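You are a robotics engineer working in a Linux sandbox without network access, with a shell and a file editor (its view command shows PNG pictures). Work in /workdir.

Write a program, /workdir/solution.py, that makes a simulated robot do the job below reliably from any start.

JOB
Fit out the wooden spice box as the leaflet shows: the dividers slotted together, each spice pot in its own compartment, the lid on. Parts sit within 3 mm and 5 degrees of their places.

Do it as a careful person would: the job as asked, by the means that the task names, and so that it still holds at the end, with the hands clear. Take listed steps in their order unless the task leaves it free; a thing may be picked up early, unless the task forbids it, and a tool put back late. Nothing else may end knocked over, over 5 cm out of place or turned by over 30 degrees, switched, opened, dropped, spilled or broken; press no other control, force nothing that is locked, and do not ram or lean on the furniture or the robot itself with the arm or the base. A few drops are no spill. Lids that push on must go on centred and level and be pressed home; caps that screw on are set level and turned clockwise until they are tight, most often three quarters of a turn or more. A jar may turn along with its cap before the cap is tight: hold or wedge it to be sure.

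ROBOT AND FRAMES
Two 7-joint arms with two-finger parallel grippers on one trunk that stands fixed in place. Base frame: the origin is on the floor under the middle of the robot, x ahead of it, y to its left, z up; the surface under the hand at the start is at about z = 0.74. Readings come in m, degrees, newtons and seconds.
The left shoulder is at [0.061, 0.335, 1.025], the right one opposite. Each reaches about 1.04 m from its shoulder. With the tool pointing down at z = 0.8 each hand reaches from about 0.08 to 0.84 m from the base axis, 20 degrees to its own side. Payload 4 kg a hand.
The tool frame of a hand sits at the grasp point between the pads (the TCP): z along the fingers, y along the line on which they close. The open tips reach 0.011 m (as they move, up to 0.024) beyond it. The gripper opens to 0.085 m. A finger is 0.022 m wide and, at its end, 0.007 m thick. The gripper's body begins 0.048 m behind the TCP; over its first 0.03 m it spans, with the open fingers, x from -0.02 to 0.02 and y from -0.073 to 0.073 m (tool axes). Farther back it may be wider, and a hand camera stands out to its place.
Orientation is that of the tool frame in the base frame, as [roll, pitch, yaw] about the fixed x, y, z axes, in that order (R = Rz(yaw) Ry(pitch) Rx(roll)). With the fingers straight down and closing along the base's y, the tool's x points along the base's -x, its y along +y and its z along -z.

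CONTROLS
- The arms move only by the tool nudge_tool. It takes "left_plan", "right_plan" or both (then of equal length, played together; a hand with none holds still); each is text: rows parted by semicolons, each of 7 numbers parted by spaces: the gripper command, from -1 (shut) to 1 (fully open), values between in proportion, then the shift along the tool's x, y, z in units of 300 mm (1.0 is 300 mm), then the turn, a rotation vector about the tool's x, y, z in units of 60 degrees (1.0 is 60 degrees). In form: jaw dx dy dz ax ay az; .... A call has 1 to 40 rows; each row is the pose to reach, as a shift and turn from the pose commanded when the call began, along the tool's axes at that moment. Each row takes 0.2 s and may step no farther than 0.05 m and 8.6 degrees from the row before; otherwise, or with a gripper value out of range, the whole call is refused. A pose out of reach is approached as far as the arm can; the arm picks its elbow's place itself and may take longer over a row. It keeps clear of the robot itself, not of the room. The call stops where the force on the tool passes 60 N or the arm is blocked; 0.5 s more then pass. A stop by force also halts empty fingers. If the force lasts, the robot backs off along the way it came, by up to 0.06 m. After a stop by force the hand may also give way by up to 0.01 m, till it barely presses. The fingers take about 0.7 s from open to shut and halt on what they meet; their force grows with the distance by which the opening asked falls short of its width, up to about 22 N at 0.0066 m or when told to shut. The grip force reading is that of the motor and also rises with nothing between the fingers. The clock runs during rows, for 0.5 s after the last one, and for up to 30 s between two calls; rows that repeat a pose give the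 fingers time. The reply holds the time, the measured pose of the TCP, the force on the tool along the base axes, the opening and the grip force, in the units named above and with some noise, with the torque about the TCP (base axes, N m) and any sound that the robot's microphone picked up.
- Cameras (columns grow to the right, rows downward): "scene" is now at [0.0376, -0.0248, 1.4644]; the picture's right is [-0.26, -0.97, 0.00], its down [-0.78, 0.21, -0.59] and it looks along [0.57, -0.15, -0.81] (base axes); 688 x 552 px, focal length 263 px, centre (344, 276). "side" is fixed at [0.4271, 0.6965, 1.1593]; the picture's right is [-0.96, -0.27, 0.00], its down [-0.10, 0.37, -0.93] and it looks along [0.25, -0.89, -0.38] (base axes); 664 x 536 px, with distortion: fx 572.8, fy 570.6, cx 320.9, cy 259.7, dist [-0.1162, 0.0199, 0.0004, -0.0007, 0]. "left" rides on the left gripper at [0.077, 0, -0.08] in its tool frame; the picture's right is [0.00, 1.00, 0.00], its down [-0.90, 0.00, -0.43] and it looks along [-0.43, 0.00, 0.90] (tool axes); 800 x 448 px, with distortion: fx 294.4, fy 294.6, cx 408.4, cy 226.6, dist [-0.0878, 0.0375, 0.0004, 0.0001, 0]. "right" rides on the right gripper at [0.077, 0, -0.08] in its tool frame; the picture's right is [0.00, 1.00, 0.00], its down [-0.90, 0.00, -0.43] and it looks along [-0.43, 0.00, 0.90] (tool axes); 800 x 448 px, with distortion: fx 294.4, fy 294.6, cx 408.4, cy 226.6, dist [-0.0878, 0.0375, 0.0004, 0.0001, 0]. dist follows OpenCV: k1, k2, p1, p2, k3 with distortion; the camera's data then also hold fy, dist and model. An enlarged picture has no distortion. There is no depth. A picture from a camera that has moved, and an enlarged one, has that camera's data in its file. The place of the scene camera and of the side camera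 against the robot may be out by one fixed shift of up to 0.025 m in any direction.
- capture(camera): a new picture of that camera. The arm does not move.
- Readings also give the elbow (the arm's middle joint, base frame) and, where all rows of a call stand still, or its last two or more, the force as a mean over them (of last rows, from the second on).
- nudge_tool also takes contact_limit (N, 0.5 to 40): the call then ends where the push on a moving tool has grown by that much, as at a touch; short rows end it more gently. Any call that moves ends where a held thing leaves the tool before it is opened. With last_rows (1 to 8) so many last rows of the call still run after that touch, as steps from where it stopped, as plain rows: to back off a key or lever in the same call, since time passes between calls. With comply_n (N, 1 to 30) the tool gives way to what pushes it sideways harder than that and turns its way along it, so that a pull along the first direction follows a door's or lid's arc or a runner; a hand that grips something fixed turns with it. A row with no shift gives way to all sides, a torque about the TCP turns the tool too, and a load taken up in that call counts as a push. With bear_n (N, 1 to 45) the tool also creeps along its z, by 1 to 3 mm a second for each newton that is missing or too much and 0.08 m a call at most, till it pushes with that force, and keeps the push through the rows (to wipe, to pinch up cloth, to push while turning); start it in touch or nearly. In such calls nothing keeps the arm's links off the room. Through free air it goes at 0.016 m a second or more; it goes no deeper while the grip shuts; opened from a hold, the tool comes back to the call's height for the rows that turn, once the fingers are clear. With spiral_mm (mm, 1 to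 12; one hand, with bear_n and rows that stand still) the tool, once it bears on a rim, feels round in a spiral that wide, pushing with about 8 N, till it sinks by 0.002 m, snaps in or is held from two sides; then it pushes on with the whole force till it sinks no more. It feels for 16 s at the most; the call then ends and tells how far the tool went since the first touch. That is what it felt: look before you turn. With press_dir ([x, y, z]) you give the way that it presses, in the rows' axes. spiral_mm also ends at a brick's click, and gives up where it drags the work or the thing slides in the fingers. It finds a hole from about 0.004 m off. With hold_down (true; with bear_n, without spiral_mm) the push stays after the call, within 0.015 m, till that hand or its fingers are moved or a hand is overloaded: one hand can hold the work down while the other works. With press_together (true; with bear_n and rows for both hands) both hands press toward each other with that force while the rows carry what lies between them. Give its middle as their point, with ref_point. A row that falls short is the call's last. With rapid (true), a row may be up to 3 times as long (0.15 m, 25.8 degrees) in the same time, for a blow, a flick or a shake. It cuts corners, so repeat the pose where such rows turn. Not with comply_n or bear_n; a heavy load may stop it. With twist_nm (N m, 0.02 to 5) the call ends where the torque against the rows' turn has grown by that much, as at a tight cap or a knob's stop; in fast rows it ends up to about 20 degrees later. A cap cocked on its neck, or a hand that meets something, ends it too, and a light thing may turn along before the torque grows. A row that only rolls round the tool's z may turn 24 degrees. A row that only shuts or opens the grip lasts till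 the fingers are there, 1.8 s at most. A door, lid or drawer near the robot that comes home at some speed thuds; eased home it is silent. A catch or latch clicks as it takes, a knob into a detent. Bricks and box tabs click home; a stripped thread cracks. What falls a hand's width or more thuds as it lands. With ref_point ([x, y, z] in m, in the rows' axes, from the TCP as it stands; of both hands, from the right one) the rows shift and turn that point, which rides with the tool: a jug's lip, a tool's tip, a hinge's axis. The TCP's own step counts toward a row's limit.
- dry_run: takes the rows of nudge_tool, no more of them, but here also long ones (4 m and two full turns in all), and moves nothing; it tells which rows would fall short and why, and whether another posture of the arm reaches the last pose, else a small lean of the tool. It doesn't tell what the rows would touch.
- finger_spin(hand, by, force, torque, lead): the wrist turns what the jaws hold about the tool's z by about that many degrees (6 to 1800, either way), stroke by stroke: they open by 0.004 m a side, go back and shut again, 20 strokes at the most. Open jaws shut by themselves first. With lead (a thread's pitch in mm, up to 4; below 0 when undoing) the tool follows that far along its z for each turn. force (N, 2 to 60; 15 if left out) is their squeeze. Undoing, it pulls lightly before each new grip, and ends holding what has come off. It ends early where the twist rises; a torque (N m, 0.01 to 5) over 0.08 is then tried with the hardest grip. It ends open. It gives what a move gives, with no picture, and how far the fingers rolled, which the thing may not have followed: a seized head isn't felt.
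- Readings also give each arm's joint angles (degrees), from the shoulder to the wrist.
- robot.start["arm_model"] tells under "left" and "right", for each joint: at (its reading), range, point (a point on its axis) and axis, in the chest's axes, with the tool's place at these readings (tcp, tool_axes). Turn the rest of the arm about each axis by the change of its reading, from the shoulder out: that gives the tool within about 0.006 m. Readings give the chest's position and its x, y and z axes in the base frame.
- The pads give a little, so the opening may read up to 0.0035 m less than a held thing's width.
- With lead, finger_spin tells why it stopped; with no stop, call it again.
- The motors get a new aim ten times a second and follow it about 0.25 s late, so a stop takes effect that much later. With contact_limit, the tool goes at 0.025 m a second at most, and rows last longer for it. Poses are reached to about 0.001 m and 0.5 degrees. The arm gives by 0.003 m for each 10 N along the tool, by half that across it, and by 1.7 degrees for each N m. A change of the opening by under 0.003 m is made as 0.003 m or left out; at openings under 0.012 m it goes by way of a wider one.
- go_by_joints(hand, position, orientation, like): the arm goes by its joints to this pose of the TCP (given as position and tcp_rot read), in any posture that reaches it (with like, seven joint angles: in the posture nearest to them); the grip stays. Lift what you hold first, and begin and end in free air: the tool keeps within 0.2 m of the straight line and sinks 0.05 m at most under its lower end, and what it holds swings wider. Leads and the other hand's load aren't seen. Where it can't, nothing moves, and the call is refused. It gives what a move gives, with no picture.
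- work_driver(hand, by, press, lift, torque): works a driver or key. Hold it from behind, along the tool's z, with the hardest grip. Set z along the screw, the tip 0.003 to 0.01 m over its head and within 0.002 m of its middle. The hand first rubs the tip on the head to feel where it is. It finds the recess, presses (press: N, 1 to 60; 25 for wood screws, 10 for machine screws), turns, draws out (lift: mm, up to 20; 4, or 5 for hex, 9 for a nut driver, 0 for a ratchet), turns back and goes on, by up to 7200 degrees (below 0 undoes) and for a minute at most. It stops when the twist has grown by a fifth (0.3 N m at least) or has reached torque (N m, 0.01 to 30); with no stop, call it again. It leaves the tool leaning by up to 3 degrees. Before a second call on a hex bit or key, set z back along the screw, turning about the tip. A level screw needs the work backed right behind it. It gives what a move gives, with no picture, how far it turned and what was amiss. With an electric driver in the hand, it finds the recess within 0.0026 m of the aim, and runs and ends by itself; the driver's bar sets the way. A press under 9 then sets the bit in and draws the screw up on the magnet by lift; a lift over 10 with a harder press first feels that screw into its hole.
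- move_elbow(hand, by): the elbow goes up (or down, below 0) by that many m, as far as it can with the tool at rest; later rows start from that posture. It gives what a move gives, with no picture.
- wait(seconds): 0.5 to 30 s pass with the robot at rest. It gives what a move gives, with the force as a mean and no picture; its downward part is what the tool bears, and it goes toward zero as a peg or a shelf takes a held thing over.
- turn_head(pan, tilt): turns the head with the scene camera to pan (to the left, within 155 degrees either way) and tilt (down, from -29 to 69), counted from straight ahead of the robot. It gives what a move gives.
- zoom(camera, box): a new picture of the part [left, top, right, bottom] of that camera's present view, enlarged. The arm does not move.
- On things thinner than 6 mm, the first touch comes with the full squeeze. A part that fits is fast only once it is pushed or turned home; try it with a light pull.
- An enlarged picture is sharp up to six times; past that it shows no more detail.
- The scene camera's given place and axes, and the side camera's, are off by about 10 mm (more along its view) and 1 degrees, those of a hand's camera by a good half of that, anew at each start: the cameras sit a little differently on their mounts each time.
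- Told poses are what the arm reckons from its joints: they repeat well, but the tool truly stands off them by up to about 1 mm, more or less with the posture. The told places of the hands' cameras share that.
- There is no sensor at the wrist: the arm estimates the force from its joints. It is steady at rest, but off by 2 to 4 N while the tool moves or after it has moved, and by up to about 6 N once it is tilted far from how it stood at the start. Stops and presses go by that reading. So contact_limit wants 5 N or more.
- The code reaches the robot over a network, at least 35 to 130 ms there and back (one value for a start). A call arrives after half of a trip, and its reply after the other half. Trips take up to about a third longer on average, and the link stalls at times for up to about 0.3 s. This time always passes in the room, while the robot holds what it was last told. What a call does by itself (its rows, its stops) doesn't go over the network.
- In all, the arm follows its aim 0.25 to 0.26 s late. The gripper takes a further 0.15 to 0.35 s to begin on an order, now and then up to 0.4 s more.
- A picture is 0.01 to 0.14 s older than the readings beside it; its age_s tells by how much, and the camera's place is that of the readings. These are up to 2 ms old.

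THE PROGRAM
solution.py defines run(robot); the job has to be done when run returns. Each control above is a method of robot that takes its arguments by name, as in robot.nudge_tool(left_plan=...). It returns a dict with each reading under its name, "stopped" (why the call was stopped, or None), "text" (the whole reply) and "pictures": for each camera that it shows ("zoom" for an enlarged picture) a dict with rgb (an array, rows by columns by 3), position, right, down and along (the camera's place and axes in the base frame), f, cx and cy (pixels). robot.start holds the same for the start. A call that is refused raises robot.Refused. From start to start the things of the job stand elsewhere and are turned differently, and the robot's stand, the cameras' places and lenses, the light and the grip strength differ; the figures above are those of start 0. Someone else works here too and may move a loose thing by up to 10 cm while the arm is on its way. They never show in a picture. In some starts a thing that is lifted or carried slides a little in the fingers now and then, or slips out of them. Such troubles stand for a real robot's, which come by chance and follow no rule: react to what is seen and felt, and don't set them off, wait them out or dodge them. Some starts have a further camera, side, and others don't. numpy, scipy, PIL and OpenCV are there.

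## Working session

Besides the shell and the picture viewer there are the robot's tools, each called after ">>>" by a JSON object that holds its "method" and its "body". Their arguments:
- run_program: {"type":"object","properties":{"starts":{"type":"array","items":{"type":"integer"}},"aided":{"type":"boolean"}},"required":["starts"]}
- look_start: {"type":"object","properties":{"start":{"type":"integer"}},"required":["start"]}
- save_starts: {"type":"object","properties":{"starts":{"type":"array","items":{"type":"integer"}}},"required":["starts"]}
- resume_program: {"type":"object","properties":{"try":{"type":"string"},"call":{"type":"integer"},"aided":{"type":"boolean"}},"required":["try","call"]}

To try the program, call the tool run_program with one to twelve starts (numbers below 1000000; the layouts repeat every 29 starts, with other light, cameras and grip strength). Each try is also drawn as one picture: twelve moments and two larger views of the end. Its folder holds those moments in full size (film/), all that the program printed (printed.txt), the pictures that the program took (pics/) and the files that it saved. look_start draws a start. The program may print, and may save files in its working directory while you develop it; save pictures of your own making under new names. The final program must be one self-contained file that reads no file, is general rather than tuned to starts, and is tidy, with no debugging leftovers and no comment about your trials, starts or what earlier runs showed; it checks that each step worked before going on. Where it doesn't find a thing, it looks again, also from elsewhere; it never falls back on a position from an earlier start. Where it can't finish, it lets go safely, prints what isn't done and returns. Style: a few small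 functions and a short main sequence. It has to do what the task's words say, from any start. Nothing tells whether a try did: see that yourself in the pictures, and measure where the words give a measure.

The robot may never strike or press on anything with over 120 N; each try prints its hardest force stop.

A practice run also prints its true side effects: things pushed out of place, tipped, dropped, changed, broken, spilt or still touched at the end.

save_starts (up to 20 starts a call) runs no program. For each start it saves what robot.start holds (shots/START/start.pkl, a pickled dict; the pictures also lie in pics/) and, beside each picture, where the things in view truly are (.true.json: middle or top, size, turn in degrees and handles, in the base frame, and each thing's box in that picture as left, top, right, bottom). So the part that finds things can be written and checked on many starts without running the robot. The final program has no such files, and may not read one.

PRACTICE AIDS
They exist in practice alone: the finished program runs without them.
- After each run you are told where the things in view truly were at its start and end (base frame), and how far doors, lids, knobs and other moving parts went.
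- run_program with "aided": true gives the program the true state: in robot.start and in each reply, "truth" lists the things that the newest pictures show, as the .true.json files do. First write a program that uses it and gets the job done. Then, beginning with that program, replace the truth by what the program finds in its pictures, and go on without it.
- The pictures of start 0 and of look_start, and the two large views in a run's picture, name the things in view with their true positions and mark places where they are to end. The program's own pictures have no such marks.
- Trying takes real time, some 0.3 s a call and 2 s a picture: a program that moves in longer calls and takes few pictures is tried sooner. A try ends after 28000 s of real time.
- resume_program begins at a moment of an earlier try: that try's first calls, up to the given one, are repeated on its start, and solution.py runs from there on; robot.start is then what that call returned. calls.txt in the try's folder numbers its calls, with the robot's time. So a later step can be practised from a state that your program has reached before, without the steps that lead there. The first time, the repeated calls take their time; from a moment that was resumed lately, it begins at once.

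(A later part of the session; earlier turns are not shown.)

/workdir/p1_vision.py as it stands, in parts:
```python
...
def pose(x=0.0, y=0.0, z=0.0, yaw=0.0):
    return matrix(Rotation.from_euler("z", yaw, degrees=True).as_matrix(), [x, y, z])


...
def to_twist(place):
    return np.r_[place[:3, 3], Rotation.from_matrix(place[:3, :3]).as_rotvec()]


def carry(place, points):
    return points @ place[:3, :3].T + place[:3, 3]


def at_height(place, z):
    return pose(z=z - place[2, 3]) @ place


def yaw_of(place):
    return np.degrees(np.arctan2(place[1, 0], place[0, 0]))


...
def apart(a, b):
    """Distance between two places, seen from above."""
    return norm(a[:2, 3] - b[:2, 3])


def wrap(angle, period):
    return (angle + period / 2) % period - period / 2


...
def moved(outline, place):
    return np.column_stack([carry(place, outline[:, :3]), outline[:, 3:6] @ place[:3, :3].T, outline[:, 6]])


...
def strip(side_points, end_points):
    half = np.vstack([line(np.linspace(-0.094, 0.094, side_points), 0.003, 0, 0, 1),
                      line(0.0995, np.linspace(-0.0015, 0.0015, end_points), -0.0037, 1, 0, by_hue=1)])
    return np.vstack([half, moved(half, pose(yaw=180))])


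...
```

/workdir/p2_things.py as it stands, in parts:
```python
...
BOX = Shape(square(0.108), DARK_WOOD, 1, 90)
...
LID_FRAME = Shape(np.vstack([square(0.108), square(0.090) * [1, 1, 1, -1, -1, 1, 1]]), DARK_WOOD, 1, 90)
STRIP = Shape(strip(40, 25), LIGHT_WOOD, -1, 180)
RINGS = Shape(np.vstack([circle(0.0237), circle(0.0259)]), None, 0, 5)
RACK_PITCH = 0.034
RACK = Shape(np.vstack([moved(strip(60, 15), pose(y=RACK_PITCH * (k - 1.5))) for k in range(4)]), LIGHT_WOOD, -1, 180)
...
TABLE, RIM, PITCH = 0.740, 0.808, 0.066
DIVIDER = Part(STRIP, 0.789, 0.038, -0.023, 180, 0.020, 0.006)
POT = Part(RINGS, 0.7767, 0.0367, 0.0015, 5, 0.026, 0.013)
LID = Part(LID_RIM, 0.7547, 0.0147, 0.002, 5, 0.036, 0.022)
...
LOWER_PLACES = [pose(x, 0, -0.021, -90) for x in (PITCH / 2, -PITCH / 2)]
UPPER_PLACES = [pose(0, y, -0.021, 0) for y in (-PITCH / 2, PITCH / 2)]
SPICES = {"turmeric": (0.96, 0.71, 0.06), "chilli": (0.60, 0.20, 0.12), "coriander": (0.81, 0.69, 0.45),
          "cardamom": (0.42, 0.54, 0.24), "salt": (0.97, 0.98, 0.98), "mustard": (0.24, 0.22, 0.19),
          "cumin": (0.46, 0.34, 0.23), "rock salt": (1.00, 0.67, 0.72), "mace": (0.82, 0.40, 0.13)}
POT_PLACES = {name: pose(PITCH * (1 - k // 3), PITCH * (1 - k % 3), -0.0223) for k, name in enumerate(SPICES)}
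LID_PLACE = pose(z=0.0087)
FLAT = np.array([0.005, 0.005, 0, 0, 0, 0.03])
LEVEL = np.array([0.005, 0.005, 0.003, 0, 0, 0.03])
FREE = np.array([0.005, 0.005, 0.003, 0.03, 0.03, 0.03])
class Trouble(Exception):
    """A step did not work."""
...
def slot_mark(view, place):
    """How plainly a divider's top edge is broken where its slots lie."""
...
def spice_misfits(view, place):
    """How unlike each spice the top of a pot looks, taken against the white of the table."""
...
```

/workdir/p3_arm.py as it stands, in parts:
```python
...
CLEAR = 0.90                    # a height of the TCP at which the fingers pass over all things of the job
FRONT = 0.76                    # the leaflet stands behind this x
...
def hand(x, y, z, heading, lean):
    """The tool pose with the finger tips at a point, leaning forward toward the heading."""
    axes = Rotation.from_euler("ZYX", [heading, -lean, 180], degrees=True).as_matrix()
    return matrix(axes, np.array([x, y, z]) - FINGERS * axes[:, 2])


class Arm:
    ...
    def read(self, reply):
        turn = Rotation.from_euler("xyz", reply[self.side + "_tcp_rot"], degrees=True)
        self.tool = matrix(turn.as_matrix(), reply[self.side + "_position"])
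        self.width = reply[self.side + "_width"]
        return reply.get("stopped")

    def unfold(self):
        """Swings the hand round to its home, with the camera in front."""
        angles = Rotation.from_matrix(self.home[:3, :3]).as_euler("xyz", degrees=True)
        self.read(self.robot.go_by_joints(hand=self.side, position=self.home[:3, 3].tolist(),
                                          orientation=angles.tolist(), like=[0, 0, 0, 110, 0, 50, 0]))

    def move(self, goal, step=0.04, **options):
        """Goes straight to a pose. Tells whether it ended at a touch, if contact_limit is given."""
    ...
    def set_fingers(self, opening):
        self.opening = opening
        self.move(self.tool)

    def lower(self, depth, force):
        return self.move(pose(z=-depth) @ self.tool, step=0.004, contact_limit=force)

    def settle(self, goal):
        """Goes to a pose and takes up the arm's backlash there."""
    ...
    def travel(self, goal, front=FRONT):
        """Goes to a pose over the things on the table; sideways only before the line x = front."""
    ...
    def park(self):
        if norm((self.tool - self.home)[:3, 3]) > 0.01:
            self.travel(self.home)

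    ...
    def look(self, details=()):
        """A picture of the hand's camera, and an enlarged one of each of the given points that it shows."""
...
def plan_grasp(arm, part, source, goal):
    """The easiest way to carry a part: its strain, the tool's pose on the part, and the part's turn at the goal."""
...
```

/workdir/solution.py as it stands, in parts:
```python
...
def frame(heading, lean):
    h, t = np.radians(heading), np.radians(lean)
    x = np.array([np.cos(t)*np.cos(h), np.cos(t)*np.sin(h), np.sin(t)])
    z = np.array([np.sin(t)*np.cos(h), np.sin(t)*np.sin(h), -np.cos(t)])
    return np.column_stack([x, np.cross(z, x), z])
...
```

```bash
cd /workdir && cat > p4_job.py <<'E'


# ---------------------------------------------------------------- finding the things

# Finger tip poses (x, y, z, heading, lean) to look around from.
BOX_LOOKOUTS = [(0.52, 0.0, 1.05, -10, 28), (0.58, 0.12, 1.05, -45, 28), (0.45, -0.1, 1.05, -20, 32)]
RACK_LOOKOUTS = [(0.54, 0.33, 1.05, -80, 26), (0.42, 0.25, 1.05, 0, 26), (0.62, 0.2, 1.05, -45, 26)]
LID_LOOKOUTS = [(0.68, 0.27, 1.02, 0, 28), (0.5, 0.25, 1.05, 0, 26), (0.55, 0.05, 1.05, -20, 28)]
POT_LOOKOUTS = [(0.66, -0.02, 1.0, 15, 30), (0.42, 0.0, 1.0, 15, 26), (0.40, -0.18, 1.0, -10, 26),
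                (0.40, -0.34, 1.0, -30, 26), (0.56, -0.30, 1.0, -25, 26), (0.74, -0.30, 1.0, -20, 30)]
# The same from the middle of the box's rim, for finding how a camera sits.
TRIM_POSES = {"left": [(-0.05, 0, 0.17, 0, 26), (-0.03, 0.05, 0.09, 0, 26), (-0.02, -0.04, 0.11, -20, 28),
                       (0.04, 0.05, 0.09, -85, 30), (-0.04, 0.05, 0.13, -85, 30)],
              "right": [(-0.05, -0.02, 0.17, 20, 26), (-0.04, 0.04, 0.09, 20, 28), (-0.01, -0.06, 0.09, 25, 26),
                        (-0.03, 0.03, 0.11, -25, 28)]}


def candidates(arm, shape, height, lookouts, cell):
    """Looks around from one pose after another; yields what still looks like the shape from right above."""
    yaws = np.arange(-shape.period / 2, shape.period / 2, 2)
    arm.opening = 0.085
    for lookout in lookouts:
        arm.travel(hand(*lookout))
        view, = arm.look()
        for guess, _ in search(view, shape, at_height(view.camera, height), 0.3, yaws, cell, 2):
            arm.travel(hand(min(guess[0, 3] - 0.05, FRONT), guess[1, 3], 1.0, -15, 28))
            (place, score), = search(arm.look()[0], shape, guess, 0.04, yaws, cell)
            note("cand", place, score)
            if score > 0.4:
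                yield place


def trim_camera(arm, box):
    """Finds how the hand's camera really sits by looking at the box from several sides. Returns the box's place."""
    views, arm.opening = [], 0.085
    for x, y, z, heading, lean in TRIM_POSES[arm.side]:
        arm.travel(hand(box[0, 3] + x, box[1, 3] + y, RIM + z, heading, lean))
        views += arm.look()
    box, share, trim = fit(views, BOX.outline, box, FLAT, (0.025, 0.018, 0.012, 0.008, 0.005, 0.003, 0.002, 0.001, 0.001),
                           np.repeat([0.002, 0.001], 3))
    note("trim", box, share, (to_twist(trim) * 1000).round(1))
    if share < 0.75 or norm(trim[:3, 3]) > 0.03:
        return None
    arm.trim = arm.trim @ trim
    return box


def find_box(arm):
    for guess in candidates(arm, BOX, RIM, BOX_LOOKOUTS, 0.004):
        box = trim_camera(arm, guess)
        if box is not None:
            return box
    raise Trouble("the box is not to be seen")


def in_box(box, place):
    return np.abs((inv(box) @ place)[:2, 3]).max() < 0.108


def find_dividers(arm, box):
    """The dividers that stand outside the box, as (name, place)."""
    for shape in (RACK, STRIP):
        for guess in candidates(arm, shape, DIVIDER.rest, RACK_LOOKOUTS, 0.002):
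            if shape is RACK:
                guess = guess @ pose(y=RACK_PITCH / 2)
            heading = wrap(yaw_of(guess) + 45, 180) - 45
            arm.travel(hand(guess[0, 3], guess[1, 3], 0.95, heading, 26) @ pose(x=-0.03))
            views = arm.look()
            row = [measure(views, STRIP, guess @ pose(y=k * RACK_PITCH), 0.008) for k in range(-3, 4)]
            marks = [(slot_mark(views[0], place), place) for place in row if place is not None and not in_box(box, place)]
            note("marks", guess, [round(float(mark), 2) for mark, _ in marks])
            if marks:
                return [(LOWER if mark > 0.12 else UPPER, place) for mark, place in marks]
    return []


def find_lid(arm, box):
    for guess in candidates(arm, LID_FRAME, LID.rest, LID_LOOKOUTS, 0.003):
        if not in_box(box, guess):
            return [("lid", guess)]
    return []


def find_pots(arm, box):
    """All pots on the table and in the box, as (name, place)."""
    pots, arm.opening = [], 0.085
    for lookout in POT_LOOKOUTS:
        arm.travel(hand(*lookout))
        view, = arm.look()
        around = at_height(view.camera, POT.rest)
        inside = search(view, RINGS, box @ pose(z=POT_PLACES["salt"][2, 3]), 0.08, [0], 0.001, 9)
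        outside = search(view, RINGS, around, 0.3, [0], 0.001, 18)
        for place, score in inside + [found for found in outside if not in_box(box, found[0])]:
            if score > 0.4:
                same = [pot for pot in pots if apart(pot[0][1], place) < 0.012] or [[]]
                if not same[0]:
                    pots += same
                same[0].append((score, place, spice_misfits(view, place)))
    best = [max(pot, key=lambda sighting: sighting[0]) for pot in pots]
    misfits = np.array([np.median([sighting[2] for sighting in pot], 0) for pot in pots]).reshape(-1, len(SPICES))
    doubts = np.array([max(0.75 - score, 0) * 2 + 0.3 / len(pot) for (score, _, _), pot in zip(best, pots)])
    cost = misfits + doubts[:, None]
    found = [(list(SPICES)[k], best[i][1], cost[i, k], len(pots[i])) for i, k in zip(*linear_sum_assignment(cost))]
    for name, place, c, n in found:
        note("pot " + name, place, c, n)
    return [(name, place) for name, place, c, n in found if c < 1.0]


# ---------------------------------------------------------------- handling a part

def sight(arm, part, guess, reach=0.012, slack=LEVEL):
    """Measures a part from where the hand is; a divider's ends are looked at enlarged."""
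    ends = carry(guess, np.array([[0.0995, 0, 0], [-0.0995, 0, 0]])) if part is DIVIDER else ()
    views = arm.look(ends)
    return measure(views, part.shape, guess, reach, slack), views


def inspect(arm, part, guess, grasp):
    """Goes over a part with the hand as it would take it, and measures it."""
    arm.opening = part.opening + 0.03 * (part is DIVIDER)
    arm.travel(at_height(guess @ grasp, CLEAR) @ pose(x=-0.01))
    place, _ = sight(arm, part, guess, slack=FLAT if part is POT else LEVEL)
    if place is None:
        raise Trouble("it is not where it should be")
    return place


def pick(arm, part, place, grasp):
    """Grips a part, following it if it has moved. Returns its pose in the tool's frame."""
    arm.opening = part.opening
    for agreed in range(2):
        arm.settle(pose(z=0.035) @ place @ grasp)
        seen = measure(arm.look(), part.shape, place, 0.008)
        if seen is None or apart(seen, place) > 0.003:
            raise Trouble("it has moved")
        place = seen
    if arm.lower(arm.tool[2, 3] - (place @ grasp)[2, 3], 8):
        raise Trouble("the fingers met something")
    arm.set_fingers(0)
    seen, views = sight(arm, part, place, 0.004, FLAT)
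    if not holds(arm, part) or seen is None:
        raise Trouble("the grip missed")
    return inv(views[0].tool) @ seen


def holds(arm, part):
    return arm.opening == 0 and -0.004 < arm.width - part.width < 0.002


def check_hold(arm, part, hold):
    """Measures a part in the hand. Returns its pose in the tool's frame, and the views."""
    seen, views = sight(arm, part, arm.tool @ hold, 0.006, {DIVIDER.width: FLAT, POT.width: LEVEL, LID.width: FREE}[part.width])
    if not holds(arm, part):
        raise Trouble("it slipped out")
    if seen is not None:
        note("hold", seen, (to_twist(inv(hold) @ inv(views[0].tool) @ seen) * 1000).round(2))
    if seen is None or (part is DIVIDER and apart(seen, views[0].tool @ hold) > 0.0005):
        raise Trouble("it slid in the fingers")
    return inv(views[0].tool) @ seen, views


def measure_box(views, box):
    seen = measure(views, BOX, box, slack=LEVEL)
    if seen is None:
        raise BoxMoved("the box is not where it was")
    return seen


def put(arm, part, hold, box, spot):
    """Carries the part in the hand over the box and lowers it into its place. Returns the box's place."""
    def over(gap):
        return at_height(box @ spot, box[2, 3] + gap + part.hang) @ inv(hold)

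    arm.travel(over(0.015), box[0, 3] - 0.05 if part is LID else FRONT)
    hold, views = check_hold(arm, part, hold)
    if part is not LID:
        box = measure_box(views, box)
    arm.settle(over(0.0025))
    if part is DIVIDER:
        arm.lower(0.009, 8)
        check_hold(arm, part, hold)
    arm.lower((arm.tool @ hold)[2, 3] - (box @ spot)[2, 3] + 0.004, 8)
    note("seat", arm.tool @ hold, (to_twist(inv(box @ spot) @ arm.tool @ hold) * 1000).round(1))
    if (arm.tool @ hold)[2, 3] > (box @ spot)[2, 3] + 0.002:
        raise Trouble("it does not go home")
    if part is DIVIDER:
        check_hold(arm, part, hold)
    return box


def put_back(arm, origin):
    """Sets the thing in the hand down where it was taken."""
    arm.travel(at_height(origin, CLEAR), min(arm.tool[0, 3], FRONT))
    arm.settle(pose(z=0.04) @ origin)
    arm.lower(0.042, 8)


def transfer(arm, part, source, grasp, box, spot):
    """Moves a part to its spot in the box. Returns where it and the box are seen afterwards."""
    if part is LID:
        arm.travel(at_height(box @ spot @ grasp, CLEAR))
        box = measure_box(arm.look(), box)
    try:
        hold = pick(arm, part, inspect(arm, part, source, grasp), grasp)
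        origin = arm.tool
        try:
            box = put(arm, part, hold, box, spot)
        except Trouble as trouble:
            note("trouble " + str(trouble), arm.tool)
            if holds(arm, part):
                put_back(arm, origin)
            raise
    finally:
        arm.set_fingers(part.opening)
        arm.move(at_height(arm.tool, CLEAR), step=0.02)
    return inspect(arm, part, box @ spot, grasp), box


# ---------------------------------------------------------------- the job

class BoxMoved(Trouble):
    """The box has to be found again."""


LOWER, UPPER = "divider with its slots up", "divider with its slots down"
STEPS = ([(LOWER, DIVIDER, spot) for spot in LOWER_PLACES] + [(UPPER, DIVIDER, spot) for spot in UPPER_PLACES]
         + [(name, POT, spot) for name, spot in POT_PLACES.items()] + [("lid", LID, LID_PLACE)])


class Bench:
    """The two arms, and where the box and the parts were last seen."""

    def __init__(self, robot):
        self.left = Arm(robot, "left", hand(0.45, 0.35, 1.03, 0, 25))
        self.right = Arm(robot, "right", hand(0.42, -0.30, 1.05, -10, 25))
        self.box, self.seen = None, []

    def use(self, arm):
        (self.left if arm is self.right else self.right).park()
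        return arm

    def prepare(self):
        self.left.unfold()
        self.right.unfold()
        self.box = find_box(self.left)
        if trim_camera(self.use(self.right), self.box) is None:
            raise Trouble("the right hand's camera does not show the box")

    def locate(self, name, part):
        """Where the next part of a name is; looks around if that is not known."""
        if name not in dict(self.seen):
            if part is POT:
                self.seen = find_pots(self.use(self.right), self.box)
            else:
                self.seen = (find_lid if part is LID else find_dividers)(self.use(self.left), self.box)
        if name not in dict(self.seen):
            raise Trouble("it is not to be seen")
        return self.seen.pop([other for other, _ in self.seen].index(name))[1]

    def install(self, name, part, spot):
        """Brings a part to its spot, and tries again till it is seen to sit there."""
        for _ in range(6):
            try:
                source = self.locate(name, part)
                own = self.right if part is POT else self.left
                plans = {arm: plan_grasp(arm, part, source, self.box @ spot) for arm in (self.left, self.right)}
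                arm = min(plans, key=lambda arm: plans[arm][0] + 5 * (arm is not own))
                _, grasp, turn = plans[arm]
                place, self.box = transfer(self.use(arm), part, source, grasp, self.box, spot @ turn)
                error = (place - self.box @ spot)[:3, 3]
                note("DONE " + name, place, (error * 1000).round(1))
                if norm(error) < 0.002:
                    return
                self.seen.insert(0, (name, place))
            except Trouble as trouble:
                print(f"{name}: {trouble}")
                self.seen = []
                if isinstance(trouble, BoxMoved):
                    self.box = find_box(self.use(self.left))
        raise Trouble(f"the {name} is not in its place")


def run(robot):
    bench = Bench(robot)
    try:
        bench.prepare()
        for step in STEPS:
            bench.install(*step)
        print("The spice box is fitted out.")
    except (Trouble, robot.Refused) as trouble:
        print(f"Not finished: {trouble}")
    bench.left.park()
    bench.right.park()
E
cat > dev_tail.py <<'E'


# ======================= development logging =======================
import pickle, time, traceback, sys
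np.set_printoptions(suppress=True, linewidth=200)
LOG, NOTES, STATE = [], [], dict(truth=[], n=0, t=0)

def note(tag, place, *rest):
    near = sorted(STATE['truth'], key=lambda t: norm(np.array(t['centre'][:2]) - place[:2, 3]))[:1]
    tr = ''.join(' ~%s d%s y%s t%s z%s' % (t['name'], ((place[:2, 3] - t['centre'][:2]) * 1000).round(1), t['yaw'], t['tilt'], t['foot_top_z'][1]) for t in near)
    NOTES.append('%d t%.0f %s %s y%.1f %s%s' % (STATE['n'], STATE['t'], tag, place[:3, 3].round(4), yaw_of(place), ' '.join(('%.2f' % r if isinstance(r, (float, np.floating)) else str(r)) for r in rest), tr))

class Proxy:
    def __init__(s, robot):
        s.r, s.start, s.Refused = robot, robot.start, robot.Refused
    def __getattr__(s, name):
        def call(**kw):
            rep = getattr(s.r, name)(**kw)
            STATE['n'] += 1
            STATE['t'] = rep.get('time', STATE['t'])
            stack = [f.name for f in traceback.extract_stack()[:-1]]
            e = dict(n=STATE['n'], call=name, kw=kw, tag='/'.join(stack[stack.index('_run') + 1:]) if '_run' in stack else '/'.join(stack[-5:]), rep={k: v for k, v in rep.items() if k not in ('pictures', 'truth')})
            if rep.get('pictures'):
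                pic = list(rep['pictures'].values())[0]
                e['pic'] = {k: v for k, v in pic.items() if k != 'rgb'}
                e['truth'] = STATE['truth'] = rep.get('truth', [])
            if rep.get('stopped') and 'as was asked' not in rep['stopped']:
                NOTES.append('%d STOP %s' % (STATE['n'], rep['stopped']))
            LOG.append(e)
            return rep
        return call

_view_of = Arm.view_of
def view_of(self, reply, name):
    v = _view_of(self, reply, name)
    v.n = STATE['n']
    LOG[-1].update(camera=v.camera, tool=v.tool, width=v.width, side=self.side)
    return v
Arm.view_of = view_of

_measure, _fit, _search = measure, fit, search
def fit(*a, **k):
    out = _fit(*a, **k); STATE['share'] = out[1]; return out
def search(*a, **k):
    out = _search(*a, **k); STATE['score'] = out[0][1]; return out
def measure(views, shape, guess, *a, **k):
    out = _measure(views, shape, guess, *a, **k)
    name = [n for n, v in globals().items() if v is shape][0]
    LOG[-1].setdefault('measures', []).append(dict(views=[v.n for v in views], shape=name, guess=guess, a=a, k=k, out=out, score=STATE['score'], share=STATE['share']))
    who = sys._getframe(2).f_code.co_name if sys._getframe(1).f_code.co_name == 'sight' else sys._getframe(1).f_code.co_name
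    note('  m %s %s%s' % (who, name, ' NONE' * (out is None)), guess if out is None else out, STATE['score'], STATE['share'], '' if out is None else ((out - guess)[:3, 3] * 1000).round(2))
    return out

_print = print
def print(*a):
    _print(STATE['n'], *a); NOTES.append('%d PRINT ' % STATE['n'] + ' '.join(map(str, a)))

_main = run
def _run(robot):
    _main(Proxy(robot))
def run(robot):
    t0 = time.time()
    try:
        _run(robot)
    finally:
        _print('calls', STATE['n'], 'robot s', STATE['t'], 'real s', int(time.time() - t0))
        pickle.dump(LOG, open('log.pkl', 'wb'))
        open('notes.txt', 'w').write('\n'.join(NOTES) + '\n')
E
cat > build.py <<'E'
import sys,re
src=''.join(open(f).read() for f in ('p1_vision.py','p2_things.py','p3_arm.py','p4_job.py'))
if sys.argv[1]=='dev': src+=open('dev_tail.py').read()
else: src=''.join(l for l in src.splitlines(True) if not l.strip().startswith('note(') and not l.rstrip().endswith('# dev'))
open('solution.py','w').write(src)
compile(src,'solution.py','exec')
print(len(src.splitlines()),'lines')
E
python3 build.py dev; python3 -m pyflakes solution.py 2>/dev/null | head
```

```text
761 lines
```

>>> {"method": "run_program", "body": {"starts": [2,20], "aided": true}}

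```text
start 2: the program ran to its end; ended at 656 s after 517 calls; force stops 0; side effects: none; picture: runs/009_start2/film.png
truly, at the start (base frame, m): spice box middle [0.595, -0.077, 0.774], turned -91.0 degrees; slotted divider middle [0.425, 0.174, 0.77], turned -102.0 degrees; slotted divider middle [0.459, 0.167, 0.77], turned -102.0 degrees; slotted divider middle [0.492, 0.16, 0.77], turned -102.0 degrees; slotted divider middle [0.525, 0.153, 0.77], turned -102.0 degrees; turmeric pot middle [0.44, -0.518, 0.765], turned 83.0 degrees; chilli pot middle [0.441, -0.308, 0.765], turned 113.0 degrees; coriander pot middle [0.656, -0.274, 0.765], turned 145.0 degrees; cardamom pot middle [0.708, -0.51, 0.765], turned 176.0 degrees; salt pot middle [0.358, -0.417, 0.765], turned -154.0 degrees; mustard pot middle [0.692, -0.405, 0.765], turned 176.0 degrees; cumin pot middle [0.379, -0.199, 0.765], turned 6.0 degrees; rock salt pot middle [0.749, 0.004, 0.765], turned -178.0 degrees; mace pot middle [0.589, -0.384, 0.765], turned -166.0 degrees; glazed lid middle [0.777, 0.191, 0.758], turned -165.0 degrees; divider rest middle [0.475, 0.164, 0.752], turned -102.0 degrees
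truly, at the end (base frame, m): spice box middle [0.595, -0.077, 0.774], turned -91.0 degrees; slotted divider middle [0.427, 0.174, 0.77], turned -102.0 degrees; slotted divider middle [0.562, -0.076, 0.768], turned -91.0 degrees; slotted divider middle [0.495, 0.162, 0.77], turned -102.0 degrees; slotted divider middle [0.628, -0.078, 0.768], turned -91.0 degrees; turmeric pot middle [0.44, -0.518, 0.765], turned 83.0 degrees; chilli pot middle [0.441, -0.308, 0.765], turned 113.0 degrees; coriander pot middle [0.656, -0.274, 0.765], turned 145.0 degrees; cardamom pot middle [0.708, -0.51, 0.765], turned 176.0 degrees; salt pot middle [0.358, -0.417, 0.765], turned -154.0 degrees; mustard pot middle [0.692, -0.405, 0.765], turned 176.0 degrees; cumin pot middle [0.379, -0.199, 0.765], turned 6.0 degrees; rock salt pot middle [0.749, 0.004, 0.765], turned -178.0 degrees; mace pot middle [0.589, -0.384, 0.765], turned -166.0 degrees; glazed lid middle [0.777, 0.191, 0.758], turned -165.0 degrees; green mould lid middle [0.5, 0.39, 0.75], turned -90.0 degrees
196 divider with its slots down: it slid in the fingers
260 divider with its slots down: it slid in the fingers
324 divider with its slots down: it slid in the fingers
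388 divider with its slots down: it slid in the fingers
452 divider with its slots down: it slid in the fingers
516 divider with its slots down: it slid in the fingers
516 Not finished: the divider with its slots down is not in its place
calls 517 robot s 656.0 real s 530

start 20: the program ran to its end; ended at 567 s after 415 calls; force stops 0; side effects: none; picture: runs/009_start20/film.png
truly, at the start (base frame, m): spice box middle [0.589, -0.026, 0.774], turned -90.0 degrees; slotted divider middle [0.355, 0.199, 0.77], turned -85.0 degrees; slotted divider middle [0.389, 0.201, 0.77], turned -85.0 degrees; slotted divider middle [0.423, 0.204, 0.77], turned -85.0 degrees; slotted divider middle [0.457, 0.207, 0.77], turned -85.0 degrees; turmeric pot middle [0.67, -0.308, 0.765], turned -177.0 degrees; chilli pot middle [0.402, -0.261, 0.765], turned 72.0 degrees; coriander pot middle [0.514, -0.177, 0.765], turned -93.0 degrees; cardamom pot middle [0.411, -0.403, 0.765], turned -28.0 degrees; salt pot middle [0.6, -0.388, 0.765], turned 55.0 degrees; mustard pot middle [0.495, -0.261, 0.765], turned 176.0 degrees; cumin pot middle [0.686, -0.223, 0.765], turned -92.0 degrees; rock salt pot middle [0.708, -0.455, 0.765], turned 91.0 degrees; mace pot middle [0.364, 0.037, 0.765], turned 117.0 degrees; glazed lid middle [0.768, 0.252, 0.758], turned 23.0 degrees; divider rest middle [0.406, 0.203, 0.752], turned -85.0 degrees
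truly, at the end (base frame, m): spice box middle [0.589, -0.026, 0.774], turned -90.0 degrees; slotted divider middle [0.355, 0.198, 0.77], turned -85.0 degrees; slotted divider middle [0.39, 0.2, 0.77], turned -85.0 degrees; slotted divider middle [0.423, 0.204, 0.77], turned -85.0 degrees; slotted divider middle [0.457, 0.207, 0.77], turned -85.0 degrees; turmeric pot middle [0.67, -0.308, 0.765], turned -177.0 degrees; chilli pot middle [0.402, -0.261, 0.765], turned 72.0 degrees; coriander pot middle [0.514, -0.177, 0.765], turned -93.0 degrees; cardamom pot middle [0.411, -0.403, 0.765], turned -28.0 degrees; salt pot middle [0.6, -0.388, 0.765], turned 55.0 degrees; mustard pot middle [0.495, -0.261, 0.765], turned 176.0 degrees; cumin pot middle [0.686, -0.223, 0.765], turned -92.0 degrees; rock salt pot middle [0.708, -0.455, 0.765], turned 91.0 degrees; mace pot middle [0.364, 0.037, 0.765], turned 117.0 degrees; glazed lid middle [0.768, 0.252, 0.758], turned 23.0 degrees; green mould lid middle [0.5, 0.44, 0.75], turned -90.0 degrees
91 divider with its slots up: it slid in the fingers
155 divider with its slots up: it slid in the fingers
218 divider with its slots up: it does not go home
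283 divider with its slots up: it slid in the fingers
349 divider with its slots up: it does not go home
414 divider with its slots up: it does not go home
414 Not finished: the divider with its slots up is not in its place
calls 415 robot s 567.3 real s 475
```

```bash
cd /workdir && cut -c1-190 runs/009_start2/notes.txt | sed -n 1,68p; echo; cut -c1-190 runs/009_start20/notes.txt | sed -n 1,62p
```

```text
6 t20 cand [ 0.5861 -0.0791  0.808 ] y-1.0 0.76 ~spice box d[-8.9 -2.1] y-91.0 t0 z0.808
16 t30 trim [ 0.5952 -0.0764  0.808 ] y-1.1 0.95 [-4.1 -5.5  0.8  0.9  0.1  5.1] ~spice box d[0.2 0.6] y-91.0 t0 z0.808
25 t42 trim [ 0.5955 -0.0762  0.808 ] y-1.0 0.97 [-0.2 -0.9 -4.1 -0.9  5.3  0. ] ~spice box d[0.5 0.8] y-91.0 t0 z0.808
30 t52 cand [0.4754 0.1631 0.789 ] y78.0 0.85 ~divider rest d[ 0.4 -0.9] y-102.0 t0 z0.764
32 t56   m find_dividers STRIP NONE [0.5586 0.1454 0.789 ] y78.0 0.10 0.44  ~slotted divider d[33.6 -7.6] y-102.0 t0 z0.789
32 t56   m find_dividers STRIP [0.5258 0.1534 0.789 ] y78.4 0.69 0.95 [0.49 0.93 0.  ] ~slotted divider d[0.8 0.4] y-102.0 t0 z0.789
32 t56   m find_dividers STRIP [0.4926 0.1604 0.789 ] y78.4 0.83 0.98 [0.51 0.8  0.  ] ~slotted divider d[0.6 0.4] y-102.0 t180 z0.789
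32 t56   m find_dividers STRIP [0.4593 0.1671 0.789 ] y78.4 0.79 1.00 [0.44 0.45 0.  ] ~slotted divider d[0.3 0.1] y-102.0 t0 z0.789
32 t56   m find_dividers STRIP [0.4259 0.1741 0.789 ] y78.4 0.72 0.96 [0.4  0.41 0.  ] ~slotted divider d[0.9 0.1] y-102.0 t180 z0.789
32 t56   m find_dividers STRIP NONE [0.3923 0.1808 0.789 ] y78.0 0.08 0.12  ~slotted divider d[-32.7   6.8] y-102.0 t180 z0.789
32 t56   m find_dividers STRIP NONE [0.359  0.1879 0.789 ] y78.0 0.06 0.07  ~slotted divider d[-66.   13.9] y-102.0 t180 z0.789
32 t56 marks [0.4588 0.1667 0.789 ] y78.0 [0.28, 0.07, 0.4, 0.04] ~slotted divider d[-0.2 -0.3] y-102.0 t0 z0.789
36 t59   m inspect STRIP [0.526  0.1535 0.7894] y78.3 0.81 0.97 [0.16 0.09 0.37] ~slotted divider d[1.  0.5] y-102.0 t0 z0.789
46 t70   m pick STRIP [0.5257 0.1537 0.7894] y78.3 0.66 0.95 [-0.26  0.2   0.  ] ~slotted divider d[0.7 0.7] y-102.0 t0 z0.789
56 t81   m pick STRIP [0.5258 0.1537 0.7894] y78.4 0.65 0.95 [ 0.12 -0.06  0.  ] ~slotted divider d[0.8 0.7] y-102.0 t0 z0.789
60 t86   m pick STRIP [0.5253 0.1538 0.7894] y78.5 0.44 0.97 [-0.52  0.13  0.  ] ~slotted divider d[ 0.3 -0.2] y-102.0 t1 z0.789
64 t90   m check_hold STRIP [ 0.6294 -0.0768  0.8597] y89.0 0.43 0.96 [ 0.24 -0.02  0.  ] ~slotted divider d[0.4 0.2] y-91.0 t1 z0.86
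64 t90 hold [ 0.6294 -0.0768  0.8597] y89.0 [0.02 0.06 0.01 2.91 5.17 0.76] ~slotted divider d[0.4 0.2] y-91.0 t1 z0.86
64 t90   m measure_box BOX [ 0.5952 -0.0766  0.8082] y-1.1 0.61 0.98 [-0.05 -0.23  0.18] ~spice box d[0.2 0.4] y-91.0 t0 z0.808
76 t102   m check_hold STRIP [ 0.6283 -0.0776  0.8394] y88.7 0.43 0.97 [ 0.65 -0.03  0.  ] ~slotted divider d[0.3 0.4] y-91.0 t0 z0.84
76 t102 hold [ 0.6283 -0.0776  0.8394] y88.7 [ 0.02 -0.08  0.05 -0.77  1.74 -3.24] ~slotted divider d[0.3 0.4] y-91.0 t0 z0.84
77 t107 seat [ 0.6282 -0.0775  0.7871] y89.0 [-0.3 -0.  -0.   3.4  0.3  0.4] ~slotted divider d[0.2 0.5] y-91.0 t0 z0.84
79 t107   m check_hold STRIP [ 0.6288 -0.0774  0.7871] y88.7 0.42 0.98 [0.62 0.11 0.  ] ~slotted divider d[0.8 0.6] y-91.0 t0 z0.787
79 t107 hold [ 0.6288 -0.0774  0.7871] y88.7 [ 0.05 -0.35 -0.09 -0.45 -0.01 -4.49] ~slotted divider d[0.8 0.6] y-91.0 t0 z0.787
85 t112   m inspect STRIP [ 0.6288 -0.0769  0.7855] y88.9 0.86 1.00 [ 0.67  0.3  -1.69] ~slotted divider d[0.8 1.1] y-91.0 t0 z0.787
85 t112 DONE divider with its slots up [ 0.6288 -0.0769  0.7855] y88.9 [ 0.7  0.3 -1.7] ~slotted divider d[0.8 1.1] y-91.0 t0 z0.787
89 t115   m inspect STRIP [0.4589 0.1672 0.7893] y78.4 0.78 0.99 [-0.31  0.07  0.25] ~slotted divider d[-0.1  0.2] y-102.0 t0 z0.789
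99 t126   m pick STRIP [0.4591 0.1673 0.7893] y78.4 0.67 0.99 [0.15 0.16 0.  ] ~slotted divider d[0.1 0.3] y-102.0 t0 z0.789
109 t137   m pick STRIP [0.4591 0.1673 0.7893] y78.4 0.68 0.99 [-0.   -0.05  0.  ] ~slotted divider d[0.1 0.3] y-102.0 t0 z0.789
113 t142   m pick STRIP [0.4594 0.1671 0.7893] y78.4 0.44 0.98 [ 0.29 -0.14  0.  ] ~slotted divider d[0.4 0.1] y-102.0 t0 z0.789
117 t146   m check_hold STRIP [ 0.5634 -0.0764  0.8606] y88.9 0.42 0.98 [0.73 0.49 0.  ] ~slotted divider d[0.4 0.6] y-91.0 t0 z0.86
117 t146 hold [ 0.5634 -0.0764  0.8606] y88.9 [ 0.21  0.03 -0.01  3.71  1.65 -1.14] ~slotted divider d[0.4 0.6] y-91.0 t0 z0.86
117 t146   m measure_box BOX [ 0.5956 -0.0763  0.8083] y-1.1 0.61 0.99 [0.4  0.34 0.13] ~spice box d[0.6 0.7] y-91.0 t0 z0.808
129 t159   m check_hold STRIP [ 0.5633 -0.0758  0.8395] y88.9 0.42 0.98 [ 0.58 -0.19  0.  ] ~slotted divider d[0.3 0.2] y-91.0 t0 z0.839
129 t159 hold [ 0.5633 -0.0758  0.8395] y88.9 [-0.13  0.04 -0.12 -0.36  0.6  -0.66] ~slotted divider d[0.3 0.2] y-91.0 t0 z0.839
130 t163 seat [ 0.5622 -0.0764  0.7874] y88.9 [-0.7  0.4  0.1  2.2  0.  -0.4] ~slotted divider d[-0.8 -0.4] y-91.0 t0 z0.839
132 t163   m check_hold STRIP [ 0.5631 -0.0761  0.7874] y88.8 0.43 0.98 [0.89 0.32 0.  ] ~slotted divider d[1.1 0.9] y-91.0 t0 z0.787
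132 t163 hold [ 0.5631 -0.0761  0.7874] y88.8 [ 0.13 -0.11  0.12  0.16 -0.85 -1.72] ~slotted divider d[1.1 0.9] y-91.0 t0 z0.787
138 t169   m inspect STRIP [ 0.5628 -0.0756  0.7855] y88.9 0.89 1.00 [ 0.2   0.03 -1.82] ~slotted divider d[0.8 0.4] y-91.0 t0 z0.787
138 t169 DONE divider with its slots up [ 0.5628 -0.0756  0.7855] y88.9 [ 0.2  0.  -1.8] ~slotted divider d[0.8 0.4] y-91.0 t0 z0.787
142 t171   m inspect STRIP [0.4921 0.1604 0.7894] y78.4 0.79 0.98 [-0.48  0.05  0.36] ~slotted divider d[0.1 0.4] y-102.0 t180 z0.789
152 t183   m pick STRIP [0.4926 0.1606 0.7894] y78.4 0.65 0.99 [0.47 0.21 0.  ] ~slotted divider d[0.6 0.6] y-102.0 t180 z0.789
162 t194   m pick STRIP [0.4925 0.1606 0.7894] y78.4 0.64 1.00 [-0.09 -0.07  0.  ] ~slotted divider d[0.5 0.6] y-102.0 t180 z0.789
166 t198   m pick STRIP [0.4927 0.1603 0.7894] y78.4 0.44 1.00 [ 0.25 -0.27  0.  ] ~slotted divider d[0.7 0.3] y-102.0 t180 z0.789
170 t204   m check_hold STRIP [ 0.5963 -0.1088  0.861 ] y179.1 0.44 0.99 [0.84 0.38 0.  ] ~slotted divider d[0.3 0.2] y-1.0 t180 z0.861
170 t204 hold [ 0.5963 -0.1088  0.861 ] y179.1 [-0.43  0.16 -0.04  1.34 -6.41  0.46] ~slotted divider d[0.3 0.2] y-1.0 t180 z0.861
170 t204   m measure_box BOX [ 0.5876 -0.0762  0.808 ] y-1.1 0.51 0.93 [-7.94  0.09 -0.28] ~spice box d[-7.4  0.8] y-91.0 t0 z0.808
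182 t217   m check_hold STRIP [ 0.5862 -0.1088  0.8412] y178.9 0.42 1.00 [-2.11  0.37  0.  ] ~slotted divider d[-1.8  0.2] y-1.0 t177 z0.846
182 t217 hold [ 0.5862 -0.1088  0.8412] y178.9 [ 2.47  0.05 -0.27  2.07 -2.28  3.58] ~slotted divider d[-1.8  0.2] y-1.0 t177 z0.846
182 t217 trouble it slid in the fingers [ 0.5821 -0.1089  0.8445] y-1.3  ~slotted divider d[-5.9  0.1] y-1.0 t177 z0.846
196 PRINT divider with its slots down: it slid in the fingers
200 t248 cand [0.4764 0.164  0.789 ] y78.0 0.48 ~divider rest d[ 1.4 -0. ] y-102.0 t0 z0.764
202 t252   m find_dividers STRIP NONE [0.5595 0.1463 0.789 ] y78.0 0.10 0.09  ~slotted divider d[ 67.5 -14.7] y-102.0 t180 z0.789
202 t252   m find_dividers STRIP NONE [0.5263 0.1534 0.789 ] y78.0 0.26 0.21  ~slotted divider d[34.3 -7.6] y-102.0 t180 z0.789
202 t252   m find_dividers STRIP [0.4926 0.1606 0.789 ] y78.4 0.75 0.97 [-0.43  0.11  0.  ] ~slotted divider d[ 0.6 -0.4] y-102.0 t180 z0.789
202 t252   m find_dividers STRIP NONE [0.4598 0.1675 0.789 ] y78.0 0.09 0.15  ~divider rest d[-15.2   3.5] y-102.0 t0 z0.764
202 t252   m find_dividers STRIP [0.4257 0.1741 0.789 ] y78.5 0.70 0.94 [-0.85 -0.5   0.  ] ~slotted divider d[0.7 0.1] y-102.0 t180 z0.789
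202 t252   m find_dividers STRIP NONE [0.3933 0.1817 0.789 ] y78.0 0.07 0.12  ~slotted divider d[-31.7   7.7] y-102.0 t180 z0.789
202 t252   m find_dividers STRIP NONE [0.36   0.1887 0.789 ] y78.0 0.05 0.05  ~slotted divider d[-65.   14.7] y-102.0 t180 z0.789
202 t252 marks [0.4598 0.1675 0.789 ] y78.0 [0.05, 0.07] ~divider rest d[-15.2   3.5] y-102.0 t0 z0.764
206 t254   m inspect STRIP [0.4927 0.1608 0.7893] y78.4 0.77 0.99 [0.08 0.19 0.32] ~slotted divider d[ 0.7 -0.2] y-102.0 t180 z0.789
216 t266   m pick STRIP [0.4926 0.1608 0.7893] y78.4 0.63 0.98 [-0.04 -0.01  0.  ] ~slotted divider d[ 0.6 -0.2] y-102.0 t180 z0.789
226 t276   m pick STRIP [0.4925 0.1605 0.7893] y78.3 0.65 1.00 [-0.09 -0.24  0.  ] ~slotted divider d[ 0.5 -0.5] y-102.0 t180 z0.789
230 t281   m pick STRIP [0.4927 0.1606 0.7893] y78.2 0.44 1.00 [0.11 0.08 0.  ] ~slotted divider d[0.7 0.6] y-102.0 t180 z0.789
234 t287   m check_hold STRIP [ 0.5956 -0.1087  0.8598] y179.2 0.42 0.99 [0.25 0.44 0.  ] ~slotted divider d[0.6 0.3] y-1.0 t179 z0.86
234 t287 hold [ 0.5956 -0.1087  0.8598] y179.2 [0.26 0.18 0.02 3.47 3.29 0.03] ~slotted divider d[0.6 0.3] y-1.0 t179 z0.86
234 t287   m measure_box BOX [ 0.5879 -0.076   0.8079] y-1.1 0.50 0.95 [-7.7   0.27 -0.39] ~spice box d[-7.1  1. ] y-91.0 t0 z0.808
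246 t299   m check_hold STRIP [ 0.5864 -0.1088  0.8411] y179.1 0.42 0.99 [-1.47  0.62  0.  ] ~slotted divider d[-1.6  0.2] y-1.0 t177 z0.846

6 t22 cand [ 0.5866 -0.0272  0.808 ] y-1.0 0.67 ~spice box d[-2.4 -1.2] y-90.0 t0 z0.808
16 t32 trim [ 0.5895 -0.0258  0.808 ] y-0.1 0.90 [ -2.4  -6.  -11.6  -7.    5.4  -0.9] ~spice box d[0.5 0.2] y-90.0 t0 z0.808
25 t45 trim [ 0.5894 -0.0257  0.808 ] y-0.4 0.97 [ 2.3  8.5 -1.3  0.5 -6.7  1.2] ~spice box d[0.4 0.3] y-90.0 t0 z0.808
30 t56 cand [0.4065 0.2021 0.789 ] y-86.0 0.85 ~divider rest d[ 0.5 -0.9] y-85.0 t0 z0.764
32 t60   m find_dividers STRIP NONE [0.3217 0.1962 0.789 ] y-86.0 0.04 0.14  ~slotted divider d[-33.3  -2.8] y-85.0 t180 z0.789
32 t60   m find_dividers STRIP [0.3557 0.1978 0.789 ] y-85.2 0.81 0.87 [ 0.1  -0.74  0.  ] ~slotted divider d[ 0.7 -1.2] y-85.0 t180 z0.789
32 t60   m find_dividers STRIP [0.3896 0.2008 0.789 ] y-85.2 0.83 0.93 [ 0.07 -0.09  0.  ] ~slotted divider d[ 0.6 -0.2] y-85.0 t0 z0.789
32 t60   m find_dividers STRIP [0.4236 0.2036 0.789 ] y-85.1 0.91 0.98 [0.13 0.37 0.  ] ~slotted divider d[ 0.6 -0.4] y-85.0 t180 z0.789
32 t60   m find_dividers STRIP [0.4575 0.2065 0.789 ] y-85.1 0.85 0.91 [0.16 0.86 0.  ] ~slotted divider d[ 0.5 -0.5] y-85.0 t0 z0.789
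32 t60   m find_dividers STRIP NONE [0.4913 0.208  0.789 ] y-86.0 0.12 0.20  ~slotted divider d[34.3  1. ] y-85.0 t0 z0.789
32 t60   m find_dividers STRIP NONE [0.5252 0.2104 0.789 ] y-86.0 0.06 0.06  ~slotted divider d[68.2  3.4] y-85.0 t0 z0.789
32 t60 marks [0.4234 0.2033 0.789 ] y-86.0 [0.01, 0.42, 0.02, 0.38] ~slotted divider d[ 0.4 -0.7] y-85.0 t180 z0.789
36 t62   m inspect STRIP [0.3891 0.2012 0.7886] y-85.1 0.90 0.99 [-0.51  0.38 -0.41] ~slotted divider d[0.1 0.2] y-85.0 t0 z0.789
46 t74   m pick STRIP [0.389  0.2014 0.7886] y-85.0 0.67 0.98 [-0.09  0.21  0.  ] ~slotted divider d[-0.   0.4] y-85.0 t0 z0.789
56 t86   m pick STRIP [0.3891 0.2015 0.7886] y-85.1 0.67 0.98 [0.09 0.14 0.  ] ~slotted divider d[0.1 0.5] y-85.0 t0 z0.789
60 t91   m pick STRIP [0.3889 0.2016 0.7886] y-84.9 0.43 0.99 [-0.21  0.06  0.  ] ~slotted divider d[-0.1  0.6] y-85.0 t0 z0.789
64 t96   m check_hold STRIP [ 0.6212 -0.0263  0.8589] y-90.2 0.43 0.99 [0.06 0.49 0.  ] ~slotted divider d[-0.8  0.7] y-90.0 t0 z0.86
64 t96 hold [ 0.6212 -0.0263  0.8589] y-90.2 [-0.18 -0.02 -0.21  5.12 -3.92  1.36] ~slotted divider d[-0.8  0.7] y-90.0 t0 z0.86
64 t96   m measure_box BOX [ 0.5891 -0.0254  0.8077] y-0.2 0.57 0.96 [-0.45  0.44 -0.32] ~spice box d[0.1 0.6] y-90.0 t0 z0.808
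76 t110   m check_hold STRIP [ 0.6225 -0.0266  0.8392] y-90.2 0.43 0.99 [ 1.11 -0.88  0.  ] ~slotted divider d[ 0.5 -0.6] y-90.0 t0 z0.84
76 t110 hold [ 0.6225 -0.0266  0.8392] y-90.2 [ 0.58  0.08 -0.31 -1.28 -0.   -1.7 ] ~slotted divider d[ 0.5 -0.6] y-90.0 t0 z0.84
76 t110 trouble it slid in the fingers [ 0.6215 -0.0205  0.8419] y-90.0  ~slotted divider d[-0.5  5.5] y-90.0 t0 z0.84
91 PRINT divider with its slots up: it slid in the fingers
95 t142 cand [0.4064 0.2025 0.789 ] y-84.0 0.86 ~divider rest d[ 0.4 -0.5] y-85.0 t0 z0.764
97 t146   m find_dividers STRIP NONE [0.3218 0.1936 0.789 ] y-84.0 0.05 0.19  ~slotted divider d[-33.2  -5.4] y-85.0 t180 z0.789
97 t146   m find_dividers STRIP [0.3553 0.1976 0.789 ] y-85.1 0.83 0.89 [-0.3   0.39  0.  ] ~slotted divider d[ 0.3 -1.4] y-85.0 t180 z0.789
97 t146   m find_dividers STRIP [0.3891 0.2007 0.789 ] y-84.7 0.84 0.94 [-0.36 -0.06  0.  ] ~slotted divider d[ 0.1 -1.3] y-85.0 t0 z0.789
97 t146   m find_dividers STRIP [0.4232 0.2035 0.789 ] y-85.0 0.92 0.98 [-0.07 -0.8   0.  ] ~slotted divider d[ 0.2 -0.5] y-85.0 t180 z0.789
97 t146   m find_dividers STRIP [0.4571 0.2065 0.789 ] y-84.9 0.84 0.88 [ 0.04 -1.3   0.  ] ~slotted divider d[ 0.1 -0.5] y-85.0 t0 z0.789
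97 t146   m find_dividers STRIP NONE [0.4909 0.2114 0.789 ] y-84.0 0.11 0.18  ~slotted divider d[33.9  4.4] y-85.0 t0 z0.789
97 t146   m find_dividers STRIP NONE [0.5247 0.215  0.789 ] y-84.0 0.05 0.05  ~slotted divider d[67.7  8. ] y-85.0 t0 z0.789
97 t146 marks [0.4233 0.2043 0.789 ] y-84.0 [0.01, 0.38, 0.01, 0.38] ~slotted divider d[0.3 0.3] y-85.0 t180 z0.789
101 t148   m inspect STRIP [0.3891 0.2013 0.7885] y-84.7 0.89 0.99 [-0.01  0.57 -0.47] ~slotted divider d[ 0.1 -0.7] y-85.0 t0 z0.789
111 t161   m pick STRIP [0.3888 0.2018 0.7885] y-84.7 0.67 0.98 [-0.29  0.51  0.  ] ~slotted divider d[-0.2 -0.2] y-85.0 t0 z0.789
121 t172   m pick STRIP [0.3887 0.2016 0.7885] y-84.6 0.67 0.98 [-0.12 -0.18  0.  ] ~slotted divider d[-0.3 -0.4] y-85.0 t0 z0.789
125 t177   m pick STRIP [0.3896 0.2018 0.7885] y-85.1 0.43 0.99 [0.91 0.19 0.  ] ~slotted divider d[ 0.6 -0.2] y-85.0 t0 z0.789
129 t182   m check_hold STRIP [ 0.6236 -0.0256  0.8599] y-89.6 0.43 0.99 [ 0.15 -0.26  0.  ] ~slotted divider d[0.6 0.4] y-90.0 t0 z0.86
129 t182 hold [ 0.6236 -0.0256  0.8599] y-89.6 [-0.01  0.01  0.22 -0.75  2.32  0.13] ~slotted divider d[0.6 0.4] y-90.0 t0 z0.86
129 t182   m measure_box BOX [ 0.5895 -0.0181  0.8077] y-0.2 0.58 0.98 [-0.02  7.77 -0.29] ~spice box d[0.5 7.9] y-90.0 t0 z0.808
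141 t196   m check_hold STRIP [ 0.6222 -0.019   0.8395] y-89.5 0.42 0.97 [ 0.13 -1.17  0.  ] ~slotted divider d[ 0.2 -1. ] y-90.0 t4 z0.846
141 t196 hold [ 0.6222 -0.019   0.8395] y-89.5 [ 0.8  -0.17  0.3  -2.55 -3.76  8.56] ~slotted divider d[ 0.2 -1. ] y-90.0 t4 z0.846
141 t196 trouble it slid in the fingers [ 0.622  -0.0124  0.8426] y-90.0  ~slotted divider d[0.  5.6] y-90.0 t4 z0.846
155 PRINT divider with its slots up: it slid in the fingers
159 t226 cand [0.4078 0.2032 0.789 ] y-86.0 0.82 ~divider rest d[1.8 0.2] y-85.0 t0 z0.764
161 t230   m find_dividers STRIP NONE [0.323  0.1972 0.789 ] y-86.0 0.06 0.12  ~slotted divider d[-32.   -1.8] y-85.0 t180 z0.789
161 t230   m find_dividers STRIP [0.3556 0.1974 0.789 ] y-85.1 0.80 0.86 [-1.27 -2.19  0.  ] ~slotted divider d[ 0.6 -1.6] y-85.0 t180 z0.789
161 t230   m find_dividers STRIP [0.39   0.2014 0.789 ] y-85.1 0.83 0.94 [-0.76 -0.6   0.  ] ~slotted divider d[ 1.  -0.6] y-85.0 t0 z0.789
161 t230   m find_dividers STRIP [0.4235 0.2034 0.789 ] y-85.1 0.91 0.98 [-1.22 -0.98  0.  ] ~slotted divider d[ 0.5 -0.6] y-85.0 t180 z0.789
161 t230   m find_dividers STRIP [0.4574 0.2064 0.789 ] y-85.0 0.84 0.92 [-1.25 -0.33  0.  ] ~slotted divider d[ 0.4 -0.6] y-85.0 t0 z0.789
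161 t230   m find_dividers STRIP NONE [0.4925 0.2091 0.789 ] y-86.0 0.10 0.31  ~slotted divider d[35.5  2.1] y-85.0 t0 z0.789
161 t230   m find_dividers STRIP NONE [0.5265 0.2115 0.789 ] y-86.0 0.07 0.05  ~slotted divider d[69.5  4.5] y-85.0 t0 z0.789
161 t230 marks [0.4247 0.2043 0.789 ] y-86.0 [0.01, 0.42, 0.02, 0.41] ~slotted divider d[1.7 0.3] y-85.0 t180 z0.789
165 t232   m inspect STRIP [0.3898 0.2019 0.7887] y-85.0 0.91 0.98 [-0.2   0.55 -0.34] ~slotted divider d[ 0.8 -0.1] y-85.0 t0 z0.789
173 t242   m pick STRIP [0.3894 0.2024 0.7887] y-85.0 0.66 0.99 [-0.48  0.52  0.  ] ~slotted divider d[0.4 0.4] y-85.0 t0 z0.789
183 t254   m pick STRIP [0.3894 0.2026 0.7887] y-85.0 0.67 0.99 [0.05 0.19 0.  ] ~slotted divider d[0.4 0.6] y-85.0 t0 z0.789
187 t258   m pick STRIP [0.3884 0.2026 0.7887] y-84.7 0.42 0.99 [-1.    0.02  0.  ] ~slotted divider d[-0.6  0.6] y-85.0 t1 z0.789
191 t264   m check_hold STRIP [ 0.622  -0.0274  0.8604] y-90.3 0.43 0.98 [ 0.08 -0.16  0.  ] ~slotted divider d[-0.  -0.4] y-90.0 t1 z0.861
191 t264 hold [ 0.622  -0.0274  0.8604] y-90.3 [-0.04  0.19 -0.1  -1.37 -0.75 -2.23] ~slotted divider d[-0.  -0.4] y-90.0 t1 z0.861
191 t264   m measure_box BOX [ 0.5893 -0.0182  0.8077] y-0.2 0.57 0.98 [-0.23  7.67 -0.29] ~spice box d[0.3 7.8] y-90.0 t0 z0.808
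203 t277   m check_hold STRIP [ 0.6223 -0.0192  0.8397] y-90.2 0.42 0.98 [ 0.08 -0.51  0.  ] ~slotted divider d[ 0.3 -0.2] y-90.0 t4 z0.846
203 t277 hold [ 0.6223 -0.0192  0.8397] y-90.2 [ 0.17 -0.01  0.24  0.25  4.25  2.49] ~slotted divider d[ 0.3 -0.2] y-90.0 t4 z0.846
204 t280 seat [ 0.6232 -0.0182  0.8157] y-90.4 [-0.1  0.9 29.  -0.4 -5.1 -2.7] ~slotted divider d[1.2 0.8] y-90.0 t4 z0.846
```

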